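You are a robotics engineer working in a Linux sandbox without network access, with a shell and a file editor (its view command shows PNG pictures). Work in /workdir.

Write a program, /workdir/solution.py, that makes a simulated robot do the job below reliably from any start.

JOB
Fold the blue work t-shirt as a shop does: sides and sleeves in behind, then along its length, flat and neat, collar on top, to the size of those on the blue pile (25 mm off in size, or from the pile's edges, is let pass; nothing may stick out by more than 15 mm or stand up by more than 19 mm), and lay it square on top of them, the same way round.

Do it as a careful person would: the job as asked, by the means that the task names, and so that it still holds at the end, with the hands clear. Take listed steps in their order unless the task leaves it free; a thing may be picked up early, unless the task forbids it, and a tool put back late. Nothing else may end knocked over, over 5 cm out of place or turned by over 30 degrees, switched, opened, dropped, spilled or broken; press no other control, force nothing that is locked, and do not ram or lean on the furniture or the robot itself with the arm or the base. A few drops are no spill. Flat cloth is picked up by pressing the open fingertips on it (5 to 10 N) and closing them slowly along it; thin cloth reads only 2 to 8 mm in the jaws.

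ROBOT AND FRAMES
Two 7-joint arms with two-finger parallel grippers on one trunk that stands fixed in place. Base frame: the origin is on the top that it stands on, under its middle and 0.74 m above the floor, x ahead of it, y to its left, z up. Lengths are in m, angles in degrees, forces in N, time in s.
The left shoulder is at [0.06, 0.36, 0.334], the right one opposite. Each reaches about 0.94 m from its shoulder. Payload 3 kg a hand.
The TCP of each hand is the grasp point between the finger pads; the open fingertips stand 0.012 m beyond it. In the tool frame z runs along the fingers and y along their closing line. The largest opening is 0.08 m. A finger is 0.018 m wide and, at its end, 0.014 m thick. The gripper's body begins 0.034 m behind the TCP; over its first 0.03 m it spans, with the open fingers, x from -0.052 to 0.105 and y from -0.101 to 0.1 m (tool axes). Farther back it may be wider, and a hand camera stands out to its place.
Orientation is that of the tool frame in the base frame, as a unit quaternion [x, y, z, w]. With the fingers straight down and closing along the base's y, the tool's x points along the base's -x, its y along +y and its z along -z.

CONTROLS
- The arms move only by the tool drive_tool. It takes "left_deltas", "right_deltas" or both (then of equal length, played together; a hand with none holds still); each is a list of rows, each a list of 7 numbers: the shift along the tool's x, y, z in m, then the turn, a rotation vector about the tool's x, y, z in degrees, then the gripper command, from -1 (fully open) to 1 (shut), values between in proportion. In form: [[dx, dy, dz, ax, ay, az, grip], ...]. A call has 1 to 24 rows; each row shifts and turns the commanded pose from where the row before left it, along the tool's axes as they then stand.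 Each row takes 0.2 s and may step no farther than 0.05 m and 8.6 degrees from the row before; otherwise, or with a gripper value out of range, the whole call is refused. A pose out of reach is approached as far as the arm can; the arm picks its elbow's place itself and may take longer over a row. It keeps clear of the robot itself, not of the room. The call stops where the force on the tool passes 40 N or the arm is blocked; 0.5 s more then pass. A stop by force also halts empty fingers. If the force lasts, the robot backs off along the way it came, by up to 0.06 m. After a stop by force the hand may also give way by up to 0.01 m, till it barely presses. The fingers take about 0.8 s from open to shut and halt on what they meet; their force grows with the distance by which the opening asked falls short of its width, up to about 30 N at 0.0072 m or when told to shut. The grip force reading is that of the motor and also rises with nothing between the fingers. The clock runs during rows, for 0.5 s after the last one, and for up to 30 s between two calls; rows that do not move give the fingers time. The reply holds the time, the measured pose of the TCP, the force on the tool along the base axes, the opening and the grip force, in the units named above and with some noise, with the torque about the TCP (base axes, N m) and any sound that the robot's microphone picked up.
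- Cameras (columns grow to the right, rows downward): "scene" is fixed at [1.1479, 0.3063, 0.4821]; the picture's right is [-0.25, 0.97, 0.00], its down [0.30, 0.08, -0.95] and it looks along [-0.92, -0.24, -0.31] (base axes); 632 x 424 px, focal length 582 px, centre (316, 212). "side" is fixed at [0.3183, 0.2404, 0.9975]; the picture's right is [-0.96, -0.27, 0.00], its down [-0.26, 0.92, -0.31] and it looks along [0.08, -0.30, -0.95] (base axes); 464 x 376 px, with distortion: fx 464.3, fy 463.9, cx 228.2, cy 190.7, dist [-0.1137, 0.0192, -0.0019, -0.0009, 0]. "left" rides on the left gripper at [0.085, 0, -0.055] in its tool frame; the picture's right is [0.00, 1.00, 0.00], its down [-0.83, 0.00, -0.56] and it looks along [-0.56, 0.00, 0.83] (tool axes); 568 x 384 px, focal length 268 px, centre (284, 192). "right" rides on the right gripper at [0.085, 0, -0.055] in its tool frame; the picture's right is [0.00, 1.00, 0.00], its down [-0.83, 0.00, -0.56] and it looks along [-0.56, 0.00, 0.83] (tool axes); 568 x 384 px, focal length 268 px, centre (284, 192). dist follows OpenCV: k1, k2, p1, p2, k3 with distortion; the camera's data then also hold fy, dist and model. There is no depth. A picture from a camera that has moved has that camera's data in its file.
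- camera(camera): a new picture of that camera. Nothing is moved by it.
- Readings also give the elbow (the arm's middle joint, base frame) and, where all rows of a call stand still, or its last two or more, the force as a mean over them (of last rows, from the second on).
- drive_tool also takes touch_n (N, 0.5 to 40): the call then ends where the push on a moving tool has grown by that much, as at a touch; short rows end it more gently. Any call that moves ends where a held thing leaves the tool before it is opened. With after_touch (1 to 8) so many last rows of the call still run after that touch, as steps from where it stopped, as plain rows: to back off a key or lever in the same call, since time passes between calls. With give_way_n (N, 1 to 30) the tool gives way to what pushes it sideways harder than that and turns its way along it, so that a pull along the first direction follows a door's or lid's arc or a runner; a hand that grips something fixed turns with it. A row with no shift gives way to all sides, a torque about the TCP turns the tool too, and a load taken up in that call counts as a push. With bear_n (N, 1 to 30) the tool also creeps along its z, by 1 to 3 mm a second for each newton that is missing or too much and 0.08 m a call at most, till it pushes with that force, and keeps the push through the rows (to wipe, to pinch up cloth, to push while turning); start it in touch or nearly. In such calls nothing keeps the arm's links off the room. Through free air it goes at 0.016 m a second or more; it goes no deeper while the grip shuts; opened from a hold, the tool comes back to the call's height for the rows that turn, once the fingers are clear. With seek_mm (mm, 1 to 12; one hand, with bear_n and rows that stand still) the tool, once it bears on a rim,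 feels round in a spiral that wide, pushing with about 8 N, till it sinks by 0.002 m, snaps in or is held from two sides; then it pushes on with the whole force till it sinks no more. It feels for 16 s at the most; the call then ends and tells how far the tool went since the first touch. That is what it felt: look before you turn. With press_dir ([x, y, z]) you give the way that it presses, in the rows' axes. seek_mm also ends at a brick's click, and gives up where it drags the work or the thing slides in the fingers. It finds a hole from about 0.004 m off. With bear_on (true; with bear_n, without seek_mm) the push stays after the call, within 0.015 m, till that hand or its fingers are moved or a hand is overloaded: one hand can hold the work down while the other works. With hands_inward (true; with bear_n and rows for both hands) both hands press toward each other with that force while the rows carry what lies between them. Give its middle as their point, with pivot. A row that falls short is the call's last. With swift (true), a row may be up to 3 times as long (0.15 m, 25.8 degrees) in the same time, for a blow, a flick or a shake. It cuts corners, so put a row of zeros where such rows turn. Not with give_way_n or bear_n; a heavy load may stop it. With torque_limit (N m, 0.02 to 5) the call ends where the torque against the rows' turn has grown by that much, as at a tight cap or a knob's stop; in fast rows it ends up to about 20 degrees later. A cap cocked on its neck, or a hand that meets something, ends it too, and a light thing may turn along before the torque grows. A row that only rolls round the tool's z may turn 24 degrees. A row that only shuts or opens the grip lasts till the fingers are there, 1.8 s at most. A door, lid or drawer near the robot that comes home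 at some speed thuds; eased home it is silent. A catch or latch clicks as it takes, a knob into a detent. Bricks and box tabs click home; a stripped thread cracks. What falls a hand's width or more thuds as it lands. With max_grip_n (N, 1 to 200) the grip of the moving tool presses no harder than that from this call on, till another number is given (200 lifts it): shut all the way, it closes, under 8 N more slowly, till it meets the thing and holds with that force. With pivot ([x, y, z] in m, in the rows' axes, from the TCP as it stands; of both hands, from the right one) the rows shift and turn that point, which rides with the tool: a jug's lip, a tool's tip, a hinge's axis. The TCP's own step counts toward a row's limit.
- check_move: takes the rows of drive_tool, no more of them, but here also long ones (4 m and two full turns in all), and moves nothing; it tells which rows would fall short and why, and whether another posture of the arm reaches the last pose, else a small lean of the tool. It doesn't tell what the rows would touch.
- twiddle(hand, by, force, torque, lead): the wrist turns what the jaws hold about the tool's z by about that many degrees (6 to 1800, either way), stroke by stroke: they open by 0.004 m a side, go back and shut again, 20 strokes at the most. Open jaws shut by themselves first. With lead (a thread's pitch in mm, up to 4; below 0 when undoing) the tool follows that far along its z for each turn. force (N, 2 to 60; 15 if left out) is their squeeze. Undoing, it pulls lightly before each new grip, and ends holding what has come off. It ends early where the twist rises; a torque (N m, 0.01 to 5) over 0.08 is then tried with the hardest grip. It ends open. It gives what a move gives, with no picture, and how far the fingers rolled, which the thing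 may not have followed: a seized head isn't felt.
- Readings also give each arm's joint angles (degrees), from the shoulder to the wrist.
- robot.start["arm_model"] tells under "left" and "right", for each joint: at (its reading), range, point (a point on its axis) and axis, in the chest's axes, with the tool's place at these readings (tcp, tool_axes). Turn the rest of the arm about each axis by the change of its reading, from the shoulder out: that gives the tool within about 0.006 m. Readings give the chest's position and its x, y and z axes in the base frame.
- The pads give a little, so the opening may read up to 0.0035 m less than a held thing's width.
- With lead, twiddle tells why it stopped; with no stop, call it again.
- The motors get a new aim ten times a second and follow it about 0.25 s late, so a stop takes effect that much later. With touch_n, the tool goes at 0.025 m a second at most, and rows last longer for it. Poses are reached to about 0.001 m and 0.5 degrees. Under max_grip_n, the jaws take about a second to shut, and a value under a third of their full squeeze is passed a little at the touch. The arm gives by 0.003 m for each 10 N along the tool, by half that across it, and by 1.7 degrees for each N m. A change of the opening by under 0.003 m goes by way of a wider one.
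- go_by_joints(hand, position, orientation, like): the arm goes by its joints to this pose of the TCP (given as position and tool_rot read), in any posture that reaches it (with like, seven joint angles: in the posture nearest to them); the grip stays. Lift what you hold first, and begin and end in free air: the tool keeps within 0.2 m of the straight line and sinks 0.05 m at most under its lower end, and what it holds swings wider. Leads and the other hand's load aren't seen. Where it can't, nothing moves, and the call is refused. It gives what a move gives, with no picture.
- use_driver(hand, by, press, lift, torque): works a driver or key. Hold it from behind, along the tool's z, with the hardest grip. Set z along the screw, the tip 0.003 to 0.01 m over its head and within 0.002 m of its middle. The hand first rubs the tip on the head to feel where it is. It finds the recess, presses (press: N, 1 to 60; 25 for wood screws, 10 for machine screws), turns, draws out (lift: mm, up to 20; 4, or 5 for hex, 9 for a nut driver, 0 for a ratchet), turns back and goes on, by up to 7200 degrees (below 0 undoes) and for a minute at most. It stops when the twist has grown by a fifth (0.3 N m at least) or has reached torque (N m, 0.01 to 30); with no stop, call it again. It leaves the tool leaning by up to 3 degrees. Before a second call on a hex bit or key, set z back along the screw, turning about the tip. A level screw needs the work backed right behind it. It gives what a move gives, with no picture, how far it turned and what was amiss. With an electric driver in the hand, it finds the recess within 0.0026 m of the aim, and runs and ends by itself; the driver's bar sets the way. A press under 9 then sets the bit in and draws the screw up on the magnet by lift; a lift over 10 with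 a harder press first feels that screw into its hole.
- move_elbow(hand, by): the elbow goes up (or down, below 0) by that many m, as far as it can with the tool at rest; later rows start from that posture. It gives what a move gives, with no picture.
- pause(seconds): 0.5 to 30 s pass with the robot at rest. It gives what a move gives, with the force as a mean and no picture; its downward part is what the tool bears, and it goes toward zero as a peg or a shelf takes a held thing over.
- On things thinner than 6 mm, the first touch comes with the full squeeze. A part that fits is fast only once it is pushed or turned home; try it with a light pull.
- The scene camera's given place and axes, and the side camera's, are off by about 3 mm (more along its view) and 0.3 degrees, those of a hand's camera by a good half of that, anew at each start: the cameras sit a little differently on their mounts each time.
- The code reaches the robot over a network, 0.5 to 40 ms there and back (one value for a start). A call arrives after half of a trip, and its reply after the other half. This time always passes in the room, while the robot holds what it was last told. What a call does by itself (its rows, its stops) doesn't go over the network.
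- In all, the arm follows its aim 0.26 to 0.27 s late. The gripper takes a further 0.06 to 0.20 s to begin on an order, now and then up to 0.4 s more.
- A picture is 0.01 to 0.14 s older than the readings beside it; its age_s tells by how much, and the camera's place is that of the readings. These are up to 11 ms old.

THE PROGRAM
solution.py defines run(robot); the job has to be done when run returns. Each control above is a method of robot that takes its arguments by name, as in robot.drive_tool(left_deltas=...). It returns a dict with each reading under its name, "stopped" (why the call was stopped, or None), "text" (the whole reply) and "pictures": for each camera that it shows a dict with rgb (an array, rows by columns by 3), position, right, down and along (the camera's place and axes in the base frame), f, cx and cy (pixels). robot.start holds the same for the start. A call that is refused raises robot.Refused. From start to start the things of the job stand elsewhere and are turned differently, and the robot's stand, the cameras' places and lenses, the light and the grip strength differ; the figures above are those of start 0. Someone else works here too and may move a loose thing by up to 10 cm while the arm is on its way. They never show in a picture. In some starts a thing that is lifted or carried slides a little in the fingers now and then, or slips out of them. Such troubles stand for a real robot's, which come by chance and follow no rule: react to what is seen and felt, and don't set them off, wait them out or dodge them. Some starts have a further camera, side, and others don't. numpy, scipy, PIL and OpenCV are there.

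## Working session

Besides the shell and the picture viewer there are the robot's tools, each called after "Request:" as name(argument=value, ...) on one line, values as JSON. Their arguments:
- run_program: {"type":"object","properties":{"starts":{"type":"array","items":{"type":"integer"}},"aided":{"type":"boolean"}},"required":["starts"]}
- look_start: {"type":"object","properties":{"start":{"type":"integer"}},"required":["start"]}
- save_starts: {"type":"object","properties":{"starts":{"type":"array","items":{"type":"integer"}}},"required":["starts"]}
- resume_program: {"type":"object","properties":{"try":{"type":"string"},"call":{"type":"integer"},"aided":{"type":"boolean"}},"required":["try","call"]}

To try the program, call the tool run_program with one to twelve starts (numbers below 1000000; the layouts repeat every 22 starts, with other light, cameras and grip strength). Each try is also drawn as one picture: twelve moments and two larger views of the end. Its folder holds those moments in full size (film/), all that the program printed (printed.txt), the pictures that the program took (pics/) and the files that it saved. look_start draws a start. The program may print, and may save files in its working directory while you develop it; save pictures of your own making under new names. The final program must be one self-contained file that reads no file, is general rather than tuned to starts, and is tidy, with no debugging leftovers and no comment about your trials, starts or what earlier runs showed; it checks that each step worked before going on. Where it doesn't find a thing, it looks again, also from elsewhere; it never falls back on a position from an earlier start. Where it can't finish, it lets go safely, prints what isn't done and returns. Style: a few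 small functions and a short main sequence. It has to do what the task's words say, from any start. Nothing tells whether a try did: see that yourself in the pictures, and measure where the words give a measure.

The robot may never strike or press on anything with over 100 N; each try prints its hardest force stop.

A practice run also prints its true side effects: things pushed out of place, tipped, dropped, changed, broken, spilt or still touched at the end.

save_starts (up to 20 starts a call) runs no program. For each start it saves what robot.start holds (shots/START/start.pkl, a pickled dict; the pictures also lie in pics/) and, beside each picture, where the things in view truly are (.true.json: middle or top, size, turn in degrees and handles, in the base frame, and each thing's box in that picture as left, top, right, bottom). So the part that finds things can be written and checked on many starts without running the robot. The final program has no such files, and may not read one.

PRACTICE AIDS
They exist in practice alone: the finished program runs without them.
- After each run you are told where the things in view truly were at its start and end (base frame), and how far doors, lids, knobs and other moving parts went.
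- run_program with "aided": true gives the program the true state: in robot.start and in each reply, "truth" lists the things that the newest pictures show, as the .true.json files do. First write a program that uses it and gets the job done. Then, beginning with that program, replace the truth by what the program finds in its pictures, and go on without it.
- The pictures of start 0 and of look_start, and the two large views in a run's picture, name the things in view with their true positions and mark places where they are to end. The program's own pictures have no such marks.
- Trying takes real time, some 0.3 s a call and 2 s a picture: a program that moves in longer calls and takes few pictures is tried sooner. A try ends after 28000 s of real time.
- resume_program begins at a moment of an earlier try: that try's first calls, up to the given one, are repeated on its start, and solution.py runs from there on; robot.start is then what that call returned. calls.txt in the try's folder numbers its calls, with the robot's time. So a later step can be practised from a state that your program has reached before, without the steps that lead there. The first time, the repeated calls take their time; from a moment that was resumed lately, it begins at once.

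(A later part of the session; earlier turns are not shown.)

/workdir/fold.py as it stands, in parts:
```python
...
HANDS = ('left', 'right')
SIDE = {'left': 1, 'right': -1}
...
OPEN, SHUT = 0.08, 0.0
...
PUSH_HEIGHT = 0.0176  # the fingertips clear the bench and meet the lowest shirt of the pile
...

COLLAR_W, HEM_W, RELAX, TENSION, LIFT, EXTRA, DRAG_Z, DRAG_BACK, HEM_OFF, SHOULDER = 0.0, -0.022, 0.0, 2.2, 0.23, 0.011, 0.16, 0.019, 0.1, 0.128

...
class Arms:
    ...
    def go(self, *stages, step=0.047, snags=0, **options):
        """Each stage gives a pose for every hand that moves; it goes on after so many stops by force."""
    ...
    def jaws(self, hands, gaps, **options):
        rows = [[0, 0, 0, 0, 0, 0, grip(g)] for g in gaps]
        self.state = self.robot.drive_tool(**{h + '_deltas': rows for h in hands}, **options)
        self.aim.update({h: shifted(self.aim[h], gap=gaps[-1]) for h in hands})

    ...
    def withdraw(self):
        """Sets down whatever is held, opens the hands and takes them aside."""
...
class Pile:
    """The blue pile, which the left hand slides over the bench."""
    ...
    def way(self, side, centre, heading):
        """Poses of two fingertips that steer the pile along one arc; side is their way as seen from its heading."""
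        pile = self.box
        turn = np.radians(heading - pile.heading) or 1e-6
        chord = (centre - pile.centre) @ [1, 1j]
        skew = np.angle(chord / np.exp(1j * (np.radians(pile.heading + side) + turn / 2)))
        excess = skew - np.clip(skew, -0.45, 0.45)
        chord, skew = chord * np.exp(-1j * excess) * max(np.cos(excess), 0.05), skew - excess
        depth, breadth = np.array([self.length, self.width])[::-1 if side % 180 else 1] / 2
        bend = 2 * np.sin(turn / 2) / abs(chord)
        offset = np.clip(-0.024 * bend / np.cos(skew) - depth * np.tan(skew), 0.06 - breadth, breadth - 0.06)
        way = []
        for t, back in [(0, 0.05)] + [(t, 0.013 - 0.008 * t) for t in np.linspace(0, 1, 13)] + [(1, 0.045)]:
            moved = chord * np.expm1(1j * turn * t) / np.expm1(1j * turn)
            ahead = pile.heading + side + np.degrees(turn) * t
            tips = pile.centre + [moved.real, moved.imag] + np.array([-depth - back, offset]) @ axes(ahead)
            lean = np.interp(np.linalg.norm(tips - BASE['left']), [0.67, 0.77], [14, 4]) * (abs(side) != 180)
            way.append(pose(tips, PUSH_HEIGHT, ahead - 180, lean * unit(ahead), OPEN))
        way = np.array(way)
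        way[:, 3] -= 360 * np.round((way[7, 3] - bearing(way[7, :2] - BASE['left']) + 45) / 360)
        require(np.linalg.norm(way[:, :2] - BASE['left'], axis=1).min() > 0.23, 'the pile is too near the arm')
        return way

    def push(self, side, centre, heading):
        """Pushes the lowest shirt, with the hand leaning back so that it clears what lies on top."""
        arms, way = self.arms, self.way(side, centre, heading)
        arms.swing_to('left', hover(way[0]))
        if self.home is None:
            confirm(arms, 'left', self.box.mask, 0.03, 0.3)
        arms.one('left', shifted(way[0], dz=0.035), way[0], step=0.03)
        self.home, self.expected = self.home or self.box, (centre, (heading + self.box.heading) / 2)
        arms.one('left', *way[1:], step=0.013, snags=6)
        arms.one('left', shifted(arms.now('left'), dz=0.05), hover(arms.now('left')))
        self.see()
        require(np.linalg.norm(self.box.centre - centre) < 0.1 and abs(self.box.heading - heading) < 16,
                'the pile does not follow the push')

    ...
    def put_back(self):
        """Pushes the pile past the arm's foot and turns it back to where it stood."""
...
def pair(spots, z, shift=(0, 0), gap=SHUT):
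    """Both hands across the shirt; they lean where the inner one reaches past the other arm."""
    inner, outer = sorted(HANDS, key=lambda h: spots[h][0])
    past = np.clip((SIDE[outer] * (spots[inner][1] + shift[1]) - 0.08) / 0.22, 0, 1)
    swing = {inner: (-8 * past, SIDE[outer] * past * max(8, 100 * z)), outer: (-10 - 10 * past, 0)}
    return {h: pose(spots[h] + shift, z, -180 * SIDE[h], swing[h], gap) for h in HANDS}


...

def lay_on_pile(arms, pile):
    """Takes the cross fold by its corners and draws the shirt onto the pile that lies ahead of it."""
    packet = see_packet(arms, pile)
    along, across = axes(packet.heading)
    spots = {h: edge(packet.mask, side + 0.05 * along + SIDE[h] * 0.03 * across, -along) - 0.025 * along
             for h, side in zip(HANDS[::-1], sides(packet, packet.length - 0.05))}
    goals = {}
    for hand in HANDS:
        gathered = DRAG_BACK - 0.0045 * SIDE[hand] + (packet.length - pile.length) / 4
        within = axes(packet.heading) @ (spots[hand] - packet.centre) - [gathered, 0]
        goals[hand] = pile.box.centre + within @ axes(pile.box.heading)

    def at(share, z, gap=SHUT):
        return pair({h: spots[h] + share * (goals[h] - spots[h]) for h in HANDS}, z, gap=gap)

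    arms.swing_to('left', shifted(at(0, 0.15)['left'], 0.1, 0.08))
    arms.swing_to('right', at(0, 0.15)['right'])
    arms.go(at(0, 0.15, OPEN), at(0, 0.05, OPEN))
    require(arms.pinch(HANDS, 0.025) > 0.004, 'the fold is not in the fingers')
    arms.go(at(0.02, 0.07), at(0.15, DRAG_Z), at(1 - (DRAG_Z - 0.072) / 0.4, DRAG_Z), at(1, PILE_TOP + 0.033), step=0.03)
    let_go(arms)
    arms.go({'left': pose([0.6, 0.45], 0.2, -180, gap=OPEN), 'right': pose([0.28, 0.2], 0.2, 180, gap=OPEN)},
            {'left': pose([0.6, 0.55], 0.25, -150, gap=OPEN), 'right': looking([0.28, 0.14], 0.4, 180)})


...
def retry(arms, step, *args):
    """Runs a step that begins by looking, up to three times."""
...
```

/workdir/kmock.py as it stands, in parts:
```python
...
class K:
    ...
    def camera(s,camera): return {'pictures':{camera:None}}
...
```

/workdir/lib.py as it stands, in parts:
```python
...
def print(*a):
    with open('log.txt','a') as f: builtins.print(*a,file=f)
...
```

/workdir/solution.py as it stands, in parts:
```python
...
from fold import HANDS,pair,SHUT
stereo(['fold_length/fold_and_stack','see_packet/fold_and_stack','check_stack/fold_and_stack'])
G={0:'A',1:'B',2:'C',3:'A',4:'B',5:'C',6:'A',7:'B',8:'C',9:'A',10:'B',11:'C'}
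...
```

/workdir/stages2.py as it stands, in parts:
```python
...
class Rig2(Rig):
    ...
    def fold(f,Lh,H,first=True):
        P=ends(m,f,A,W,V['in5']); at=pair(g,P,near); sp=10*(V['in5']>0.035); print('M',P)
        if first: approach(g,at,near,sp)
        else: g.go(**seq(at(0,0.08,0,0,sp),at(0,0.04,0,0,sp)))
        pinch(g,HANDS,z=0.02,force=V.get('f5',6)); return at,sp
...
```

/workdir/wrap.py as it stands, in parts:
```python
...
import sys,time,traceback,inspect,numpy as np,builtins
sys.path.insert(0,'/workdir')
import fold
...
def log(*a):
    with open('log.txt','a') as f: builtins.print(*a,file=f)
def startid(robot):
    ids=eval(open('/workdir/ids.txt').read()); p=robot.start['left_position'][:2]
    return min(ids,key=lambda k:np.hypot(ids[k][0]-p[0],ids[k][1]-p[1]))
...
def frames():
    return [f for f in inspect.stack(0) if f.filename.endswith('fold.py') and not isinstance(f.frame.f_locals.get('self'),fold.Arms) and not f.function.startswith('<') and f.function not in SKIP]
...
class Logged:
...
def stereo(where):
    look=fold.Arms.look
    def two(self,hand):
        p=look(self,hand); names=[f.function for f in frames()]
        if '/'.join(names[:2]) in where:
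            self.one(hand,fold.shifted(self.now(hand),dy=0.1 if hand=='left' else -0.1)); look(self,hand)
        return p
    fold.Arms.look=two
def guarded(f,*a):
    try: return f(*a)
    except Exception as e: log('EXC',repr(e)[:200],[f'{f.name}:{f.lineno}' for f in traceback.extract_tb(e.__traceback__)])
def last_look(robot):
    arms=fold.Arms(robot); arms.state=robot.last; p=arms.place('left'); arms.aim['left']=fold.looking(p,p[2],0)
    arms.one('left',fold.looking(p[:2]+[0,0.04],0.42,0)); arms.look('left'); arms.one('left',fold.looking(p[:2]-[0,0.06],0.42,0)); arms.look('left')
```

```bash
cd /workdir && sed -n '/AFTER base/,/AFTER pat 0.04/p' runs/031_start9/log.txt | cut -c1-200; cp fold.py fold_031.py; python - <<'E'
s=open('fold.py').read()
def rep(a,b):
    global s
    assert s.count(a)==1,(a,s.count(a)); s=s.replace(a,b)
rep("= 0.0, -0.022, 0.0, 2.2, 0.23, 0.011, 0.16, 0.019, 0.1, 0.128","= -0.008, -0.025, 0.0, 2.2, 0.23, 0.009, 0.16, 0.019, 0.11, 0.125\nLEAN, LEAN_END, PUSH_STEP = 14, 0, 0.013")
rep("[0.67, 0.77], [14, 4]) * (abs(side) != 180)","[0.67, 0.77], [LEAN, 4]) * (abs(side) != 180 or LEAN_END)")
rep("*way[1:], step=0.013,","*way[1:], step=PUSH_STEP,")
rep("0.0045 * SIDE[hand]","0.004 * SIDE[hand]")
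open('fold.py','w').write(s)
E
cat > exp25.py <<'E'
import sys; sys.path.insert(0,'/workdir')
from wrap import *
import fold
from fold import HANDS,pair,SHUT
stereo(['fold_length/fold_and_stack','see_packet/fold_and_stack','check_stack/fold_and_stack'])
orig=fold.let_go; S=[0]
def let_go(arms):
    if 'lay_on_pile' not in [f.function for f in frames()]: return orig(arms)
    spots={h:arms.aim[h][:2]+[0,0.015] for h in HANDS}
    orig(arms)
    def note(t): log('   AFTER',t); arms.robot.camera(camera='scene')
    def P(z,dx=0,dy=0): return pair(spots,z,(dx,dy))
    def pat(dx,dy=0):
        arms.go(P(0.105,dx,dy)); arms.go(P(0.062,dx,dy),step=0.02); arms.jaws(HANDS,[SHUT]*2,bear_n=5); arms.go(P(0.105,dx,dy),step=0.03); note(f'{dx},{dy}')
    note('base')
    for dx,dy in [[(0,0),(0.04,0),(-0.028,0),(-0.028,-0.13),(0.03,-0.13),(0.03,-0.22),(-0.028,-0.22)],[(-0.02,0),(0.025,0),(0,-0.1),(0,-0.18),(0,-0.25)]][S[0]%2]: pat(dx,dy)
    arms.go(P(0.135))
fold.let_go=let_go
BASE=dict(LEAN=14,LEAN_END=0,PUSH_STEP=0.013,PUSH_HEIGHT=0.0176)
VS=[dict(LEAN_END=1),dict(LEAN_END=1,LEAN=20),dict(LEAN_END=1,PUSH_STEP=0.008),dict(LEAN_END=1,PUSH_HEIGHT=0.0168)]
fetch=fold.Pile.fetch
def cycles(self,centre):
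    fold.Pile.fetch=fetch
    for k in range(8):
        v=(k+S[0])%4; vars(fold).update(BASE); vars(fold).update(VS[v]); log('CYCLE',v)
        try: fetch(self,centre); self.put_back()
        except fold.Trouble: self.arms.withdraw(); fold.retry(self.arms,self.put_back)
    vars(fold).update(BASE); vars(fold).update(VS[0]); log('CYCLE',0); fetch(self,centre)
fold.Pile.fetch=cycles
def job(robot):
    S[0]=robot.start.get('n',0) or int(abs(robot.start['left_position'][2])*1e4)%4; log(startid(robot),S[0])
    fold.run(robot); last_look(robot)
def run(robot): guarded(job,Logged(robot))
E
cp exp25.py solution.py; cat kmock.py | head -70
```

```text
   AFTER base
  pic 16 scene lay_on_pile:599 ('top', 0.081)
[88 1680s 186.2] lay_on_pile:599  l[0.468,0.367,0.104] F w0.0 q[11,12,-12,140,2,49,-182] r[0.265,0.361,0.103] F w0.0 q[65,48,9,83,6,42,-113]
[89 1700s 187.7] lay_on_pile:599  l[0.468,0.368,0.064] F[1,0,4] w0.0 q[10,18,-10,140,4,43,-184] r[0.263,0.363,0.065] F w0.0 q[67,54,7,78,6,43,-113]
[90 1719s 188.8] lay_on_pile:599  l[0.467,0.368,0.063] F[1,0,4] w0.0 q[10,18,-10,140,4,43,-184] r[0.264,0.363,0.063] F[0,0,4] w0.0 q[67,54,7,78,6,43,-113]
[91 1735s 190.2] lay_on_pile:599  l[0.466,0.367,0.108] F w0.0 q[10,11,-11,141,2,49,-182] r[0.263,0.364,0.108] F w0.0 q[66,48,9,82,7,42,-114]
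[92 1737s 191.9] lay_on_pile:599  l[0.466,0.367,0.108] F w0.0 q[10,11,-11,141,2,49,-182] r[0.263,0.364,0.108] F w0.0 q[66,48,9,82,7,42,-114]
   AFTER pat 0 0
  pic 17 scene lay_on_pile:599 ('top', 0.07)
[94 1739s 193.1] lay_on_pile:599  l[0.507,0.369,0.102] F w0.0 q[9,17,-10,133,3,51,-183] r[0.302,0.363,0.102] F w0.0 q[63,51,9,78,6,45,-116]
[95 1753s 194.7] lay_on_pile:599  l[0.506,0.366,0.064] F w0.0 q[8,22,-9,133,5,46,-184] r[0.305,0.362,0.065] F w0.0 q[64,56,8,73,5,46,-115]
[96 1771s 195.8] lay_on_pile:599  l[0.505,0.366,0.059] F w0.0 q[8,22,-9,133,5,45,-184] r[0.305,0.362,0.063] F[0,-1,4] w0.0 q[64,57,8,73,5,46,-115]
[97 1786s 197.2] lay_on_pile:599  l[0.506,0.368,0.109] F w0.0 q[8,15,-9,133,2,51,-183] r[0.305,0.362,0.107] F w0.0 q[62,51,10,78,6,45,-116]
[98 1788s 198.9] lay_on_pile:599  l[0.506,0.368,0.109] F w0.0 q[8,15,-9,133,2,51,-183] r[0.305,0.362,0.107] F w0.0 q[62,51,10,78,6,45,-116]
   AFTER pat 0.04 0
"""kmock.py START: runs solution.py on a kinematic model with a made-up bench picture"""
import sys,os,pickle,json,numpy as np,kin,cv2,inspect
from scipy.spatial.transform import Rotation as Rot
import fold,wrap,vis,ms
H=fold.HANDS
class K:
    class Refused(Exception): pass
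    def __init__(s,i): s.start=pickle.load(open(f'/workdir/shots/{i}/start.pkl','rb')); s.r=dict(s.start,text='',stopped=None)
    def drive_tool(s,left_deltas=None,right_deltas=None,**kw):
        r=dict(s.r); rows={'left':left_deltas,'right':right_deltas}; st={h:[np.array(r[h+'_position']),Rot.from_quat(r[h+'_tool_rot']),np.array(r[h+'_joint angles'],float)] for h in H}; worst={}; E=0; n=len(left_deltas or right_deltas)
        assert 1<=n<=24 and (not(left_deltas and right_deltas) or len(left_deltas)==len(right_deltas))
        for i in range(n):
            for h in H:
                if not rows[h]: continue
                a=rows[h][i]; assert np.linalg.norm(a[:3])<=0.05 and np.linalg.norm(a[3:6])<=8.6
                p,R,q=st[h]; p=p+R.apply(a[:3]); R=R*Rot.from_rotvec(a[3:6],degrees=True); q2,e=kin.ik(h,q,p,R); E=max(E,e); st[h]=[p,R,q2]; r[h+'_width']=max(0.005,0.04*(1-a[6]))
            for k,v in kin.clear({h:st[h][2] for h in H}).items():
                if v[0]<worst.get(k,(9,))[0]: worst[k]=(*v,i)
        for h in H: r[h+'_position'],r[h+'_tool_rot'],r[h+'_joint angles']=st[h][0].tolist(),st[h][1].as_quat().tolist(),st[h][2]
        bad={k:f'{v[0]:.3f} {v[1]} row{v[2]}' for k,v in worst.items() if v[0]<(0.0 if 'bench' in k else 0.02)}
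        r['text']=f'?? {bad} '+('short %.3f'%E if E>0.002 else '') if bad or E>0.002 else ''; r['time_s']+=0.2*n+0.5; s.r=r; return r
    def go_by_joints(s,hand,position,orientation,like=None):
        r=dict(s.r); r[hand+'_position']=list(position); r[hand+'_tool_rot']=list(orientation); r['time_s']+=2.5
        r[hand+'_joint angles'],e=kin.ik(hand,like,np.array(position),Rot.from_quat(orientation),it=80)
        bad={k:f'{v[0]:.3f} {v[1]}' for k,v in kin.clear({h:np.array(r[h+'_joint angles']) for h in H}).items() if v[0]<0.02}
        r['text']=f'?? {bad} {e:.3f}' if bad or e>0.002 else ''; s.r=r; return r
    def pause(s,seconds): return s.r
    def camera(s,camera): return {'pictures':{camera:None}}
def rect(c,a,L,W):
    q=(np.stack(np.meshgrid(*map(np.arange,fold.GRID),indexing='ij'),-1)*fold.CELL+fold.CORNER-c)@fold.axes(a).T
    return (abs(q[...,0])<L/2)&(abs(q[...,1])<W/2)
def fake(i):
    """made-up masks by stage"""
    last=[]; push=fold.Pile.push; n=[0]
    def patch(picture,point,*heights):
        names=[f.function for f in inspect.stack(0)]
        if 'see' in names and not last: return [rect(np.array([0.28,0.63]),3,0.352,0.278)]
        if 'see' in names: return [rect(np.array(last[-1][0]),last[-1][1],0.352,0.278)]
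        if 'slide_out' in names: return [rect([0.33,0.03],-34,0.3,0.42)]
        if 'take_hem' in names: return [rect([0.37,-0.12],100,0.42,0.36)]
        if 'fold_length' in names: return [rect([0.365,-0.15],90,0.675,0.28)]
        if 'see_packet' in names: return [rect([0.365,-0.205],90,0.38,0.285)]
        return [rect(point,90,0.372,0.286)]
    def collar(mask): n[0]+=1; return mask,(np.array([0.128,0.191]) if n[0]==1 else np.array([0.23,0.119])),-34.
    edge=fold.edge
    def edge2(mask,point,direction,reach=0.06): return point if 'spread' in [f.function for f in inspect.stack(0)] else edge(mask,point,direction,reach)
    fold.find_collar=collar; fold.edge=edge2; fold.confirm=lambda *a:None
    fold.patches=patch; fold.Pile.push=lambda self,s,c,h:(last.append((c,h)),push(self,s,c,h))[1]
if __name__=='__main__':
    i=int(sys.argv[1]); fake(i); import solution
    os.makedirs(f'runs/999_start{i}',exist_ok=True); os.chdir(f'runs/999_start{i}'); open('log.txt','w').close(); solution.run(K(i)); print(open('log.txt').read())
```

```bash
cd /workdir && sed -i 's/(0.04,0),/(0.03,0),/' exp25.py && cp exp25.py solution.py && python kmock.py 12 2>&1 | grep -E "TROUBLE|EXC|REFUSED|AFTER|CYCLE|not|!" | sed -n '4,60p' | cut -c1-130; rm -rf runs/999_*; python -c "
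import random; random.seed(2); print([l+22*random.randrange(2,45000) for l in (5,9,12,13,15,16,17,18,19,20,2,6)])"
```

```text
    ! ?? {'limr': '0.001 q7 row2'} 
    ! ?? {'limr': '0.001 q7 row0'} 
CYCLE 3
CYCLE 0
CYCLE 1
CYCLE 2
CYCLE 3
CYCLE 0
CYCLE 1
CYCLE 2
CYCLE 0
   AFTER base
   AFTER -0.02,0
   AFTER 0.025,0
   AFTER 0,-0.1
   AFTER 0,-0.18
   AFTER 0,-0.25
[81581, 132097, 122420, 520621, 243841, 965662, 444329, 362776, 873705, 306018, 874920, 51552]
```

Request:
run_program(starts=[81581,132097,122420,520621,243841,965662,444329,362776,873705,306018,874920,51552], aided=true)

```text
start 81581: the program ran to its end; ended at 2976 s after 1364 calls; force stops 193, the hardest at 42 N; side effects: none; picture: runs/032_start81581/film.png
truly, at the start (base frame, m): blue work t-shirt middle [0.364, 0.05, 0.016], its own corners (two of the hem, then the upper outer ends) [[0.4, -0.212, 0.002], [0.367, 0.24, 0.002], [0.408, 0.239, 0.029], [0.265, -0.127, 0.001]], the middle of its top edge [0.173, 0.144, 0.002], 45% lying open; folded work t-shirt middle [0.264, 0.624, 0.029], turned 97.0 degrees; folded work t-shirt middle [0.25, 0.61, 0.009], turned 95.0 degrees
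truly, at the end (base frame, m): blue work t-shirt middle [0.375, -0.181, 0.014], its own corners (two of the hem, then the upper outer ends) [[0.393, -0.182, 0.001], [0.316, -0.147, 0.001], [0.433, -0.232, 0.004], [0.312, -0.294, 0.006]], the middle of its top edge [0.369, -0.386, 0.002], 30% lying open; folded work t-shirt middle [0.267, 0.624, 0.029], turned 98.0 degrees; folded work t-shirt middle [0.261, 0.619, 0.009], turned 98.0 degrees
The shirt is not neatly on the pile: stopped in row 4 (left hand): the force on the tool passed its limit at 40 N (the readings are from after the stop); the commanded pose is now the measured one

start 132097: the program ran to its end; ended at 2967 s after 1369 calls; force stops 193, the hardest at 44 N; side effects: none; picture: runs/032_start132097/film.png
truly, at the start (base frame, m): blue work t-shirt middle [0.353, 0.101, 0.016], its own corners (two of the hem, then the upper outer ends) [[0.381, -0.161, 0.002], [0.362, 0.291, 0.002], [0.403, 0.289, 0.029], [0.248, -0.072, 0.001]], the middle of its top edge [0.165, 0.201, 0.002], 45% lying open; folded work t-shirt middle [0.235, 0.641, 0.029], turned 94.0 degrees; folded work t-shirt middle [0.22, 0.632, 0.009], turned 92.0 degrees
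truly, at the end (base frame, m): blue work t-shirt middle [0.367, -0.178, 0.016], its own corners (two of the hem, then the upper outer ends) [[0.391, -0.183, 0.002], [0.344, -0.184, 0.001], [0.427, -0.255, 0.001], [0.309, -0.265, 0.005]], the middle of its top edge [0.368, -0.381, 0.002], 30% lying open; folded work t-shirt middle [0.23, 0.639, 0.029], turned 95.0 degrees; folded work t-shirt middle [0.224, 0.635, 0.009], turned 95.0 degrees
The shirt is not neatly on the pile: stopped in row 5 (left hand): the force on the tool passed its limit at 40 N (the readings are from after the stop); the commanded pose is now the measured one

start 122420: the program ran to its end; ended at 1886 s after 922 calls; force stops 113, the hardest at 43 N; side effects: crew pile was pushed out of place; crew pile was pushed out of place; picture: runs/032_start122420/film.png
truly, at the start (base frame, m): blue work t-shirt middle [0.345, 0.059, 0.016], its own corners (two of the hem, then the upper outer ends) [[0.307, -0.203, 0.002], [0.401, 0.24, 0.002], [0.44, 0.228, 0.029], [0.201, -0.083, 0.001]], the middle of its top edge [0.188, 0.202, 0.002], 45% lying open; folded work t-shirt middle [0.337, 0.612, 0.029], turned 88.0 degrees
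truly, at the end (base frame, m): blue work t-shirt middle [0.377, -0.186, 0.013], its own corners (two of the hem, then the upper outer ends) [[0.416, -0.158, 0.002], [0.318, -0.162, 0.002], [0.44, -0.265, 0.001], [0.328, -0.285, 0.006]], the middle of its top edge [0.385, -0.392, 0.002], 31% lying open; folded work t-shirt middle [0.382, 0.492, 0.029], turned 180.0 degrees
The shirt is not neatly on the pile: the pile is not found
The pile is not put back: the pile is not found

start 520621: the program ran to its end; ended at 3006 s after 1372 calls; force stops 189, the hardest at 45 N; side effects: none; picture: runs/032_start520621/film.png
truly, at the start (base frame, m): blue work t-shirt middle [0.349, 0.088, 0.016], its own corners (two of the hem, then the upper outer ends) [[0.338, -0.176, 0.002], [0.386, 0.274, 0.002], [0.425, 0.266, 0.029], [0.22, -0.068, 0.001]], the middle of its top edge [0.177, 0.214, 0.002], 45% lying open; folded work t-shirt middle [0.333, 0.617, 0.029], turned 82.0 degrees; folded work t-shirt middle [0.317, 0.618, 0.009], turned 79.0 degrees
truly, at the end (base frame, m): blue work t-shirt middle [0.367, -0.183, 0.014], its own corners (two of the hem, then the upper outer ends) [[0.406, -0.165, 0.002], [0.344, -0.167, 0.002], [0.419, -0.254, 0.001], [0.315, -0.261, 0.005]], the middle of its top edge [0.357, -0.394, 0.002], 32% lying open; folded work t-shirt middle [0.321, 0.618, 0.029], turned 82.0 degrees; folded work t-shirt middle [0.315, 0.628, 0.009], turned 82.0 degrees
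The shirt is not neatly on the pile: stopped in row 3 (left hand): the force on the tool passed its limit at 40 N (the readings are from after the stop); the commanded pose is now the measured one

start 243841: the program ran to its end; ended at 3007 s after 1364 calls; force stops 195, the hardest at 46 N; side effects: none; picture: runs/032_start243841/film.png
truly, at the start (base frame, m): blue work t-shirt middle [0.366, 0.063, 0.016], its own corners (two of the hem, then the upper outer ends) [[0.366, -0.201, 0.002], [0.395, 0.251, 0.002], [0.435, 0.244, 0.029], [0.244, -0.098, 0.001]], the middle of its top edge [0.19, 0.182, 0.002], 45% lying open; folded work t-shirt middle [0.227, 0.6, 0.029], turned 83.0 degrees
truly, at the end (base frame, m): blue work t-shirt middle [0.372, -0.179, 0.014], its own corners (two of the hem, then the upper outer ends) [[0.397, -0.152, 0.001], [0.334, -0.167, 0.002], [0.434, -0.259, 0.001], [0.319, -0.281, 0.005]], the middle of its top edge [0.37, -0.381, 0.002], 30% lying open; folded work t-shirt middle [0.223, 0.597, 0.029], turned 83.0 degrees; folded work t-shirt middle [0.215, 0.606, 0.009], turned 83.0 degrees
The shirt is not neatly on the pile: stopped in row 4 (left hand): the force on the tool passed its limit at 40 N (the readings are from after the stop); the commanded pose is now the measured one

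start 965662: the program ran to its end; ended at 2983 s after 1363 calls; force stops 190, the hardest at 42 N; side effects: none; picture: runs/032_start965662/film.png
truly, at the start (base frame, m): blue work t-shirt middle [0.346, 0.065, 0.016], its own corners (two of the hem, then the upper outer ends) [[0.407, -0.192, 0.002], [0.331, 0.254, 0.002], [0.372, 0.257, 0.029], [0.265, -0.12, 0.001]], the middle of its top edge [0.147, 0.14, 0.002], 45% lying open; folded work t-shirt middle [0.317, 0.623, 0.029], turned 81.0 degrees; folded work t-shirt middle [0.301, 0.622, 0.009], turned 79.0 degrees
truly, at the end (base frame, m): blue work t-shirt middle [0.37, -0.179, 0.015], its own corners (two of the hem, then the upper outer ends) [[0.4, -0.156, 0.001], [0.338, -0.162, 0.002], [0.423, -0.229, 0.001], [0.316, -0.277, 0.012]], the middle of its top edge [0.367, -0.386, 0.002], 29% lying open; folded work t-shirt middle [0.313, 0.618, 0.029], turned 80.0 degrees; folded work t-shirt middle [0.306, 0.627, 0.009], turned 81.0 degrees
The shirt is not neatly on the pile: stopped in row 3 (left hand): the force on the tool passed its limit at 40 N (the readings are from after the stop); the commanded pose is now the measured one

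start 444329: the program ran to its end; ended at 1283 s after 657 calls; force stops 67, the hardest at 44 N; side effects: none; picture: runs/032_start444329/film.png
truly, at the start (base frame, m): blue work t-shirt middle [0.408, 0.102, 0.016], its own corners (two of the hem, then the upper outer ends) [[0.427, -0.162, 0.002], [0.424, 0.291, 0.002], [0.465, 0.287, 0.029], [0.298, -0.068, 0.001]], the middle of its top edge [0.224, 0.208, 0.002], 45% lying open; folded work t-shirt middle [0.28, 0.616, 0.029], turned 105.0 degrees; folded work t-shirt middle [0.268, 0.606, 0.009], turned 102.0 degrees
truly, at the end (base frame, m): blue work t-shirt middle [0.402, 0.369, 0.016], its own corners (two of the hem, then the upper outer ends) [[0.448, 0.421, 0.002], [0.381, 0.365, 0.002], [0.484, 0.287, 0.001], [0.34, 0.302, 0.005]], the middle of its top edge [0.428, 0.178, 0.002], 26% lying open
The shirt is not neatly on the pile: the pile is not found
The pile is not put back: the pile is not found

start 362776: the program ran to its end; ended at 2914 s after 1358 calls; force stops 194, the hardest at 43 N; side effects: none; picture: runs/032_start362776/film.png
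truly, at the start (base frame, m): blue work t-shirt middle [0.363, 0.077, 0.016], its own corners (two of the hem, then the upper outer ends) [[0.437, -0.176, 0.002], [0.339, 0.266, 0.002], [0.38, 0.271, 0.029], [0.291, -0.112, 0.001]], the middle of its top edge [0.161, 0.142, 0.002], 45% lying open; folded work t-shirt middle [0.258, 0.614, 0.029], turned 101.0 degrees; folded work t-shirt middle [0.245, 0.6, 0.009], turned 99.0 degrees
truly, at the end (base frame, m): blue work t-shirt middle [0.375, -0.176, 0.014], its own corners (two of the hem, then the upper outer ends) [[0.416, -0.145, 0.002], [0.34, -0.161, 0.002], [0.443, -0.247, 0.001], [0.328, -0.252, 0.005]], the middle of its top edge [0.369, -0.378, 0.002], 30% lying open; folded work t-shirt middle [0.263, 0.613, 0.029], turned 103.0 degrees
The shirt is not neatly on the pile: stopped in row 3 (left hand): the force on the tool passed its limit at 40 N (the readings are from after the stop); the commanded pose is now the measured one

start 873705: the program ran to its end; ended at 3015 s after 1370 calls; force stops 191, the hardest at 46 N; side effects: none; picture: runs/032_start873705/film.png
truly, at the start (base frame, m): blue work t-shirt middle [0.348, 0.095, 0.016], its own corners (two of the hem, then the upper outer ends) [[0.388, -0.166, 0.002], [0.348, 0.285, 0.002], [0.389, 0.285, 0.029], [0.252, -0.083, 0.001]], the middle of its top edge [0.155, 0.185, 0.002], 45% lying open; folded work t-shirt middle [0.3, 0.603, 0.029], turned 79.0 degrees; folded work t-shirt middle [0.285, 0.601, 0.009], turned 77.0 degrees
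truly, at the end (base frame, m): blue work t-shirt middle [0.365, -0.18, 0.015], its own corners (two of the hem, then the upper outer ends) [[0.504, -0.16, 0.002], [0.352, -0.167, 0.002], [0.418, -0.245, 0.001], [0.306, -0.26, 0.009]], the middle of its top edge [0.355, -0.382, 0.002], 30% lying open; folded work t-shirt middle [0.296, 0.602, 0.029], turned 79.0 degrees; folded work t-shirt middle [0.289, 0.608, 0.009], turned 79.0 degrees
The shirt is not neatly on the pile: stopped in row 3 (left hand): the force on the tool passed its limit at 40 N (the readings are from after the stop); the commanded pose is now the measured one

start 306018: the program ran to its end; ended at 2927 s after 1359 calls; force stops 190, the hardest at 44 N; side effects: none; picture: runs/032_start306018/film.png
truly, at the start (base frame, m): blue work t-shirt middle [0.349, 0.046, 0.016], its own corners (two of the hem, then the upper outer ends) [[0.321, -0.217, 0.002], [0.399, 0.229, 0.002], [0.438, 0.218, 0.029], [0.211, -0.102, 0.001]], the middle of its top edge [0.187, 0.183, 0.002], 45% lying open
truly, at the end (base frame, m): blue work t-shirt middle [0.371, -0.183, 0.014], its own corners (two of the hem, then the upper outer ends) [[0.393, -0.166, 0.001], [0.329, -0.162, 0.001], [0.443, -0.262, 0.001], [0.307, -0.282, 0.005]], the middle of its top edge [0.368, -0.392, 0.002], 30% lying open; folded work t-shirt middle [0.287, 0.619, 0.029], turned 93.0 degrees; folded work t-shirt middle [0.28, 0.617, 0.009], turned 93.0 degrees
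The shirt is not neatly on the pile: stopped in row 4 (left hand): the force on the tool passed its limit at 40 N (the readings are from after the stop); the commanded pose is now the measured one

start 874920: the program ran to its end; ended at 3027 s after 1371 calls; force stops 203, the hardest at 49 N; side effects: none; picture: runs/032_start874920/film.png
truly, at the start (base frame, m): blue work t-shirt middle [0.349, 0.15, 0.016], its own corners (two of the hem, then the upper outer ends) [[0.364, -0.114, 0.002], [0.367, 0.339, 0.002], [0.408, 0.335, 0.029], [0.237, -0.018, 0.001]], the middle of its top edge [0.166, 0.258, 0.002], 45% lying open; folded work t-shirt middle [0.201, 0.612, 0.029], turned 91.0 degrees; folded work t-shirt middle [0.184, 0.607, 0.009], turned 88.0 degrees
truly, at the end (base frame, m): blue work t-shirt middle [0.368, -0.179, 0.015], its own corners (two of the hem, then the upper outer ends) [[0.439, -0.153, 0.001], [0.369, -0.181, 0.002], [0.441, -0.282, 0.001], [0.322, -0.242, 0.012]], the middle of its top edge [0.347, -0.382, 0.002], 29% lying open; folded work t-shirt middle [0.213, 0.607, 0.029], turned 91.0 degrees; folded work t-shirt middle [0.207, 0.607, 0.009], turned 91.0 degrees
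The shirt is not neatly on the pile: stopped in row 4 (left hand): the force on the tool passed its limit at 40 N (the readings are from after the stop); the commanded pose is now the measured one

start 51552: the program ran to its end; ended at 2150 s after 1028 calls; force stops 128, the hardest at 55 N; side effects: none; picture: runs/032_start51552/film.png
truly, at the start (base frame, m): blue work t-shirt middle [0.4, 0.058, 0.016], its own corners (two of the hem, then the upper outer ends) [[0.431, -0.204, 0.002], [0.407, 0.248, 0.002], [0.447, 0.246, 0.029], [0.298, -0.117, 0.001]], the middle of its top edge [0.211, 0.155, 0.002], 45% lying open; folded work t-shirt middle [0.306, 0.607, 0.029], turned 96.0 degrees; folded work t-shirt middle [0.292, 0.595, 0.009], turned 93.0 degrees
truly, at the end (base frame, m): blue work t-shirt middle [0.391, 0.35, 0.017], its own corners (two of the hem, then the upper outer ends) [[0.425, 0.38, 0.003], [0.359, 0.373, 0.002], [0.469, 0.295, 0.001], [0.334, 0.265, 0.005]], the middle of its top edge [0.416, 0.163, 0.002], 26% lying open
The shirt is not neatly on the pile: the pile is not found
The pile is not put back: the pile is not found
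```

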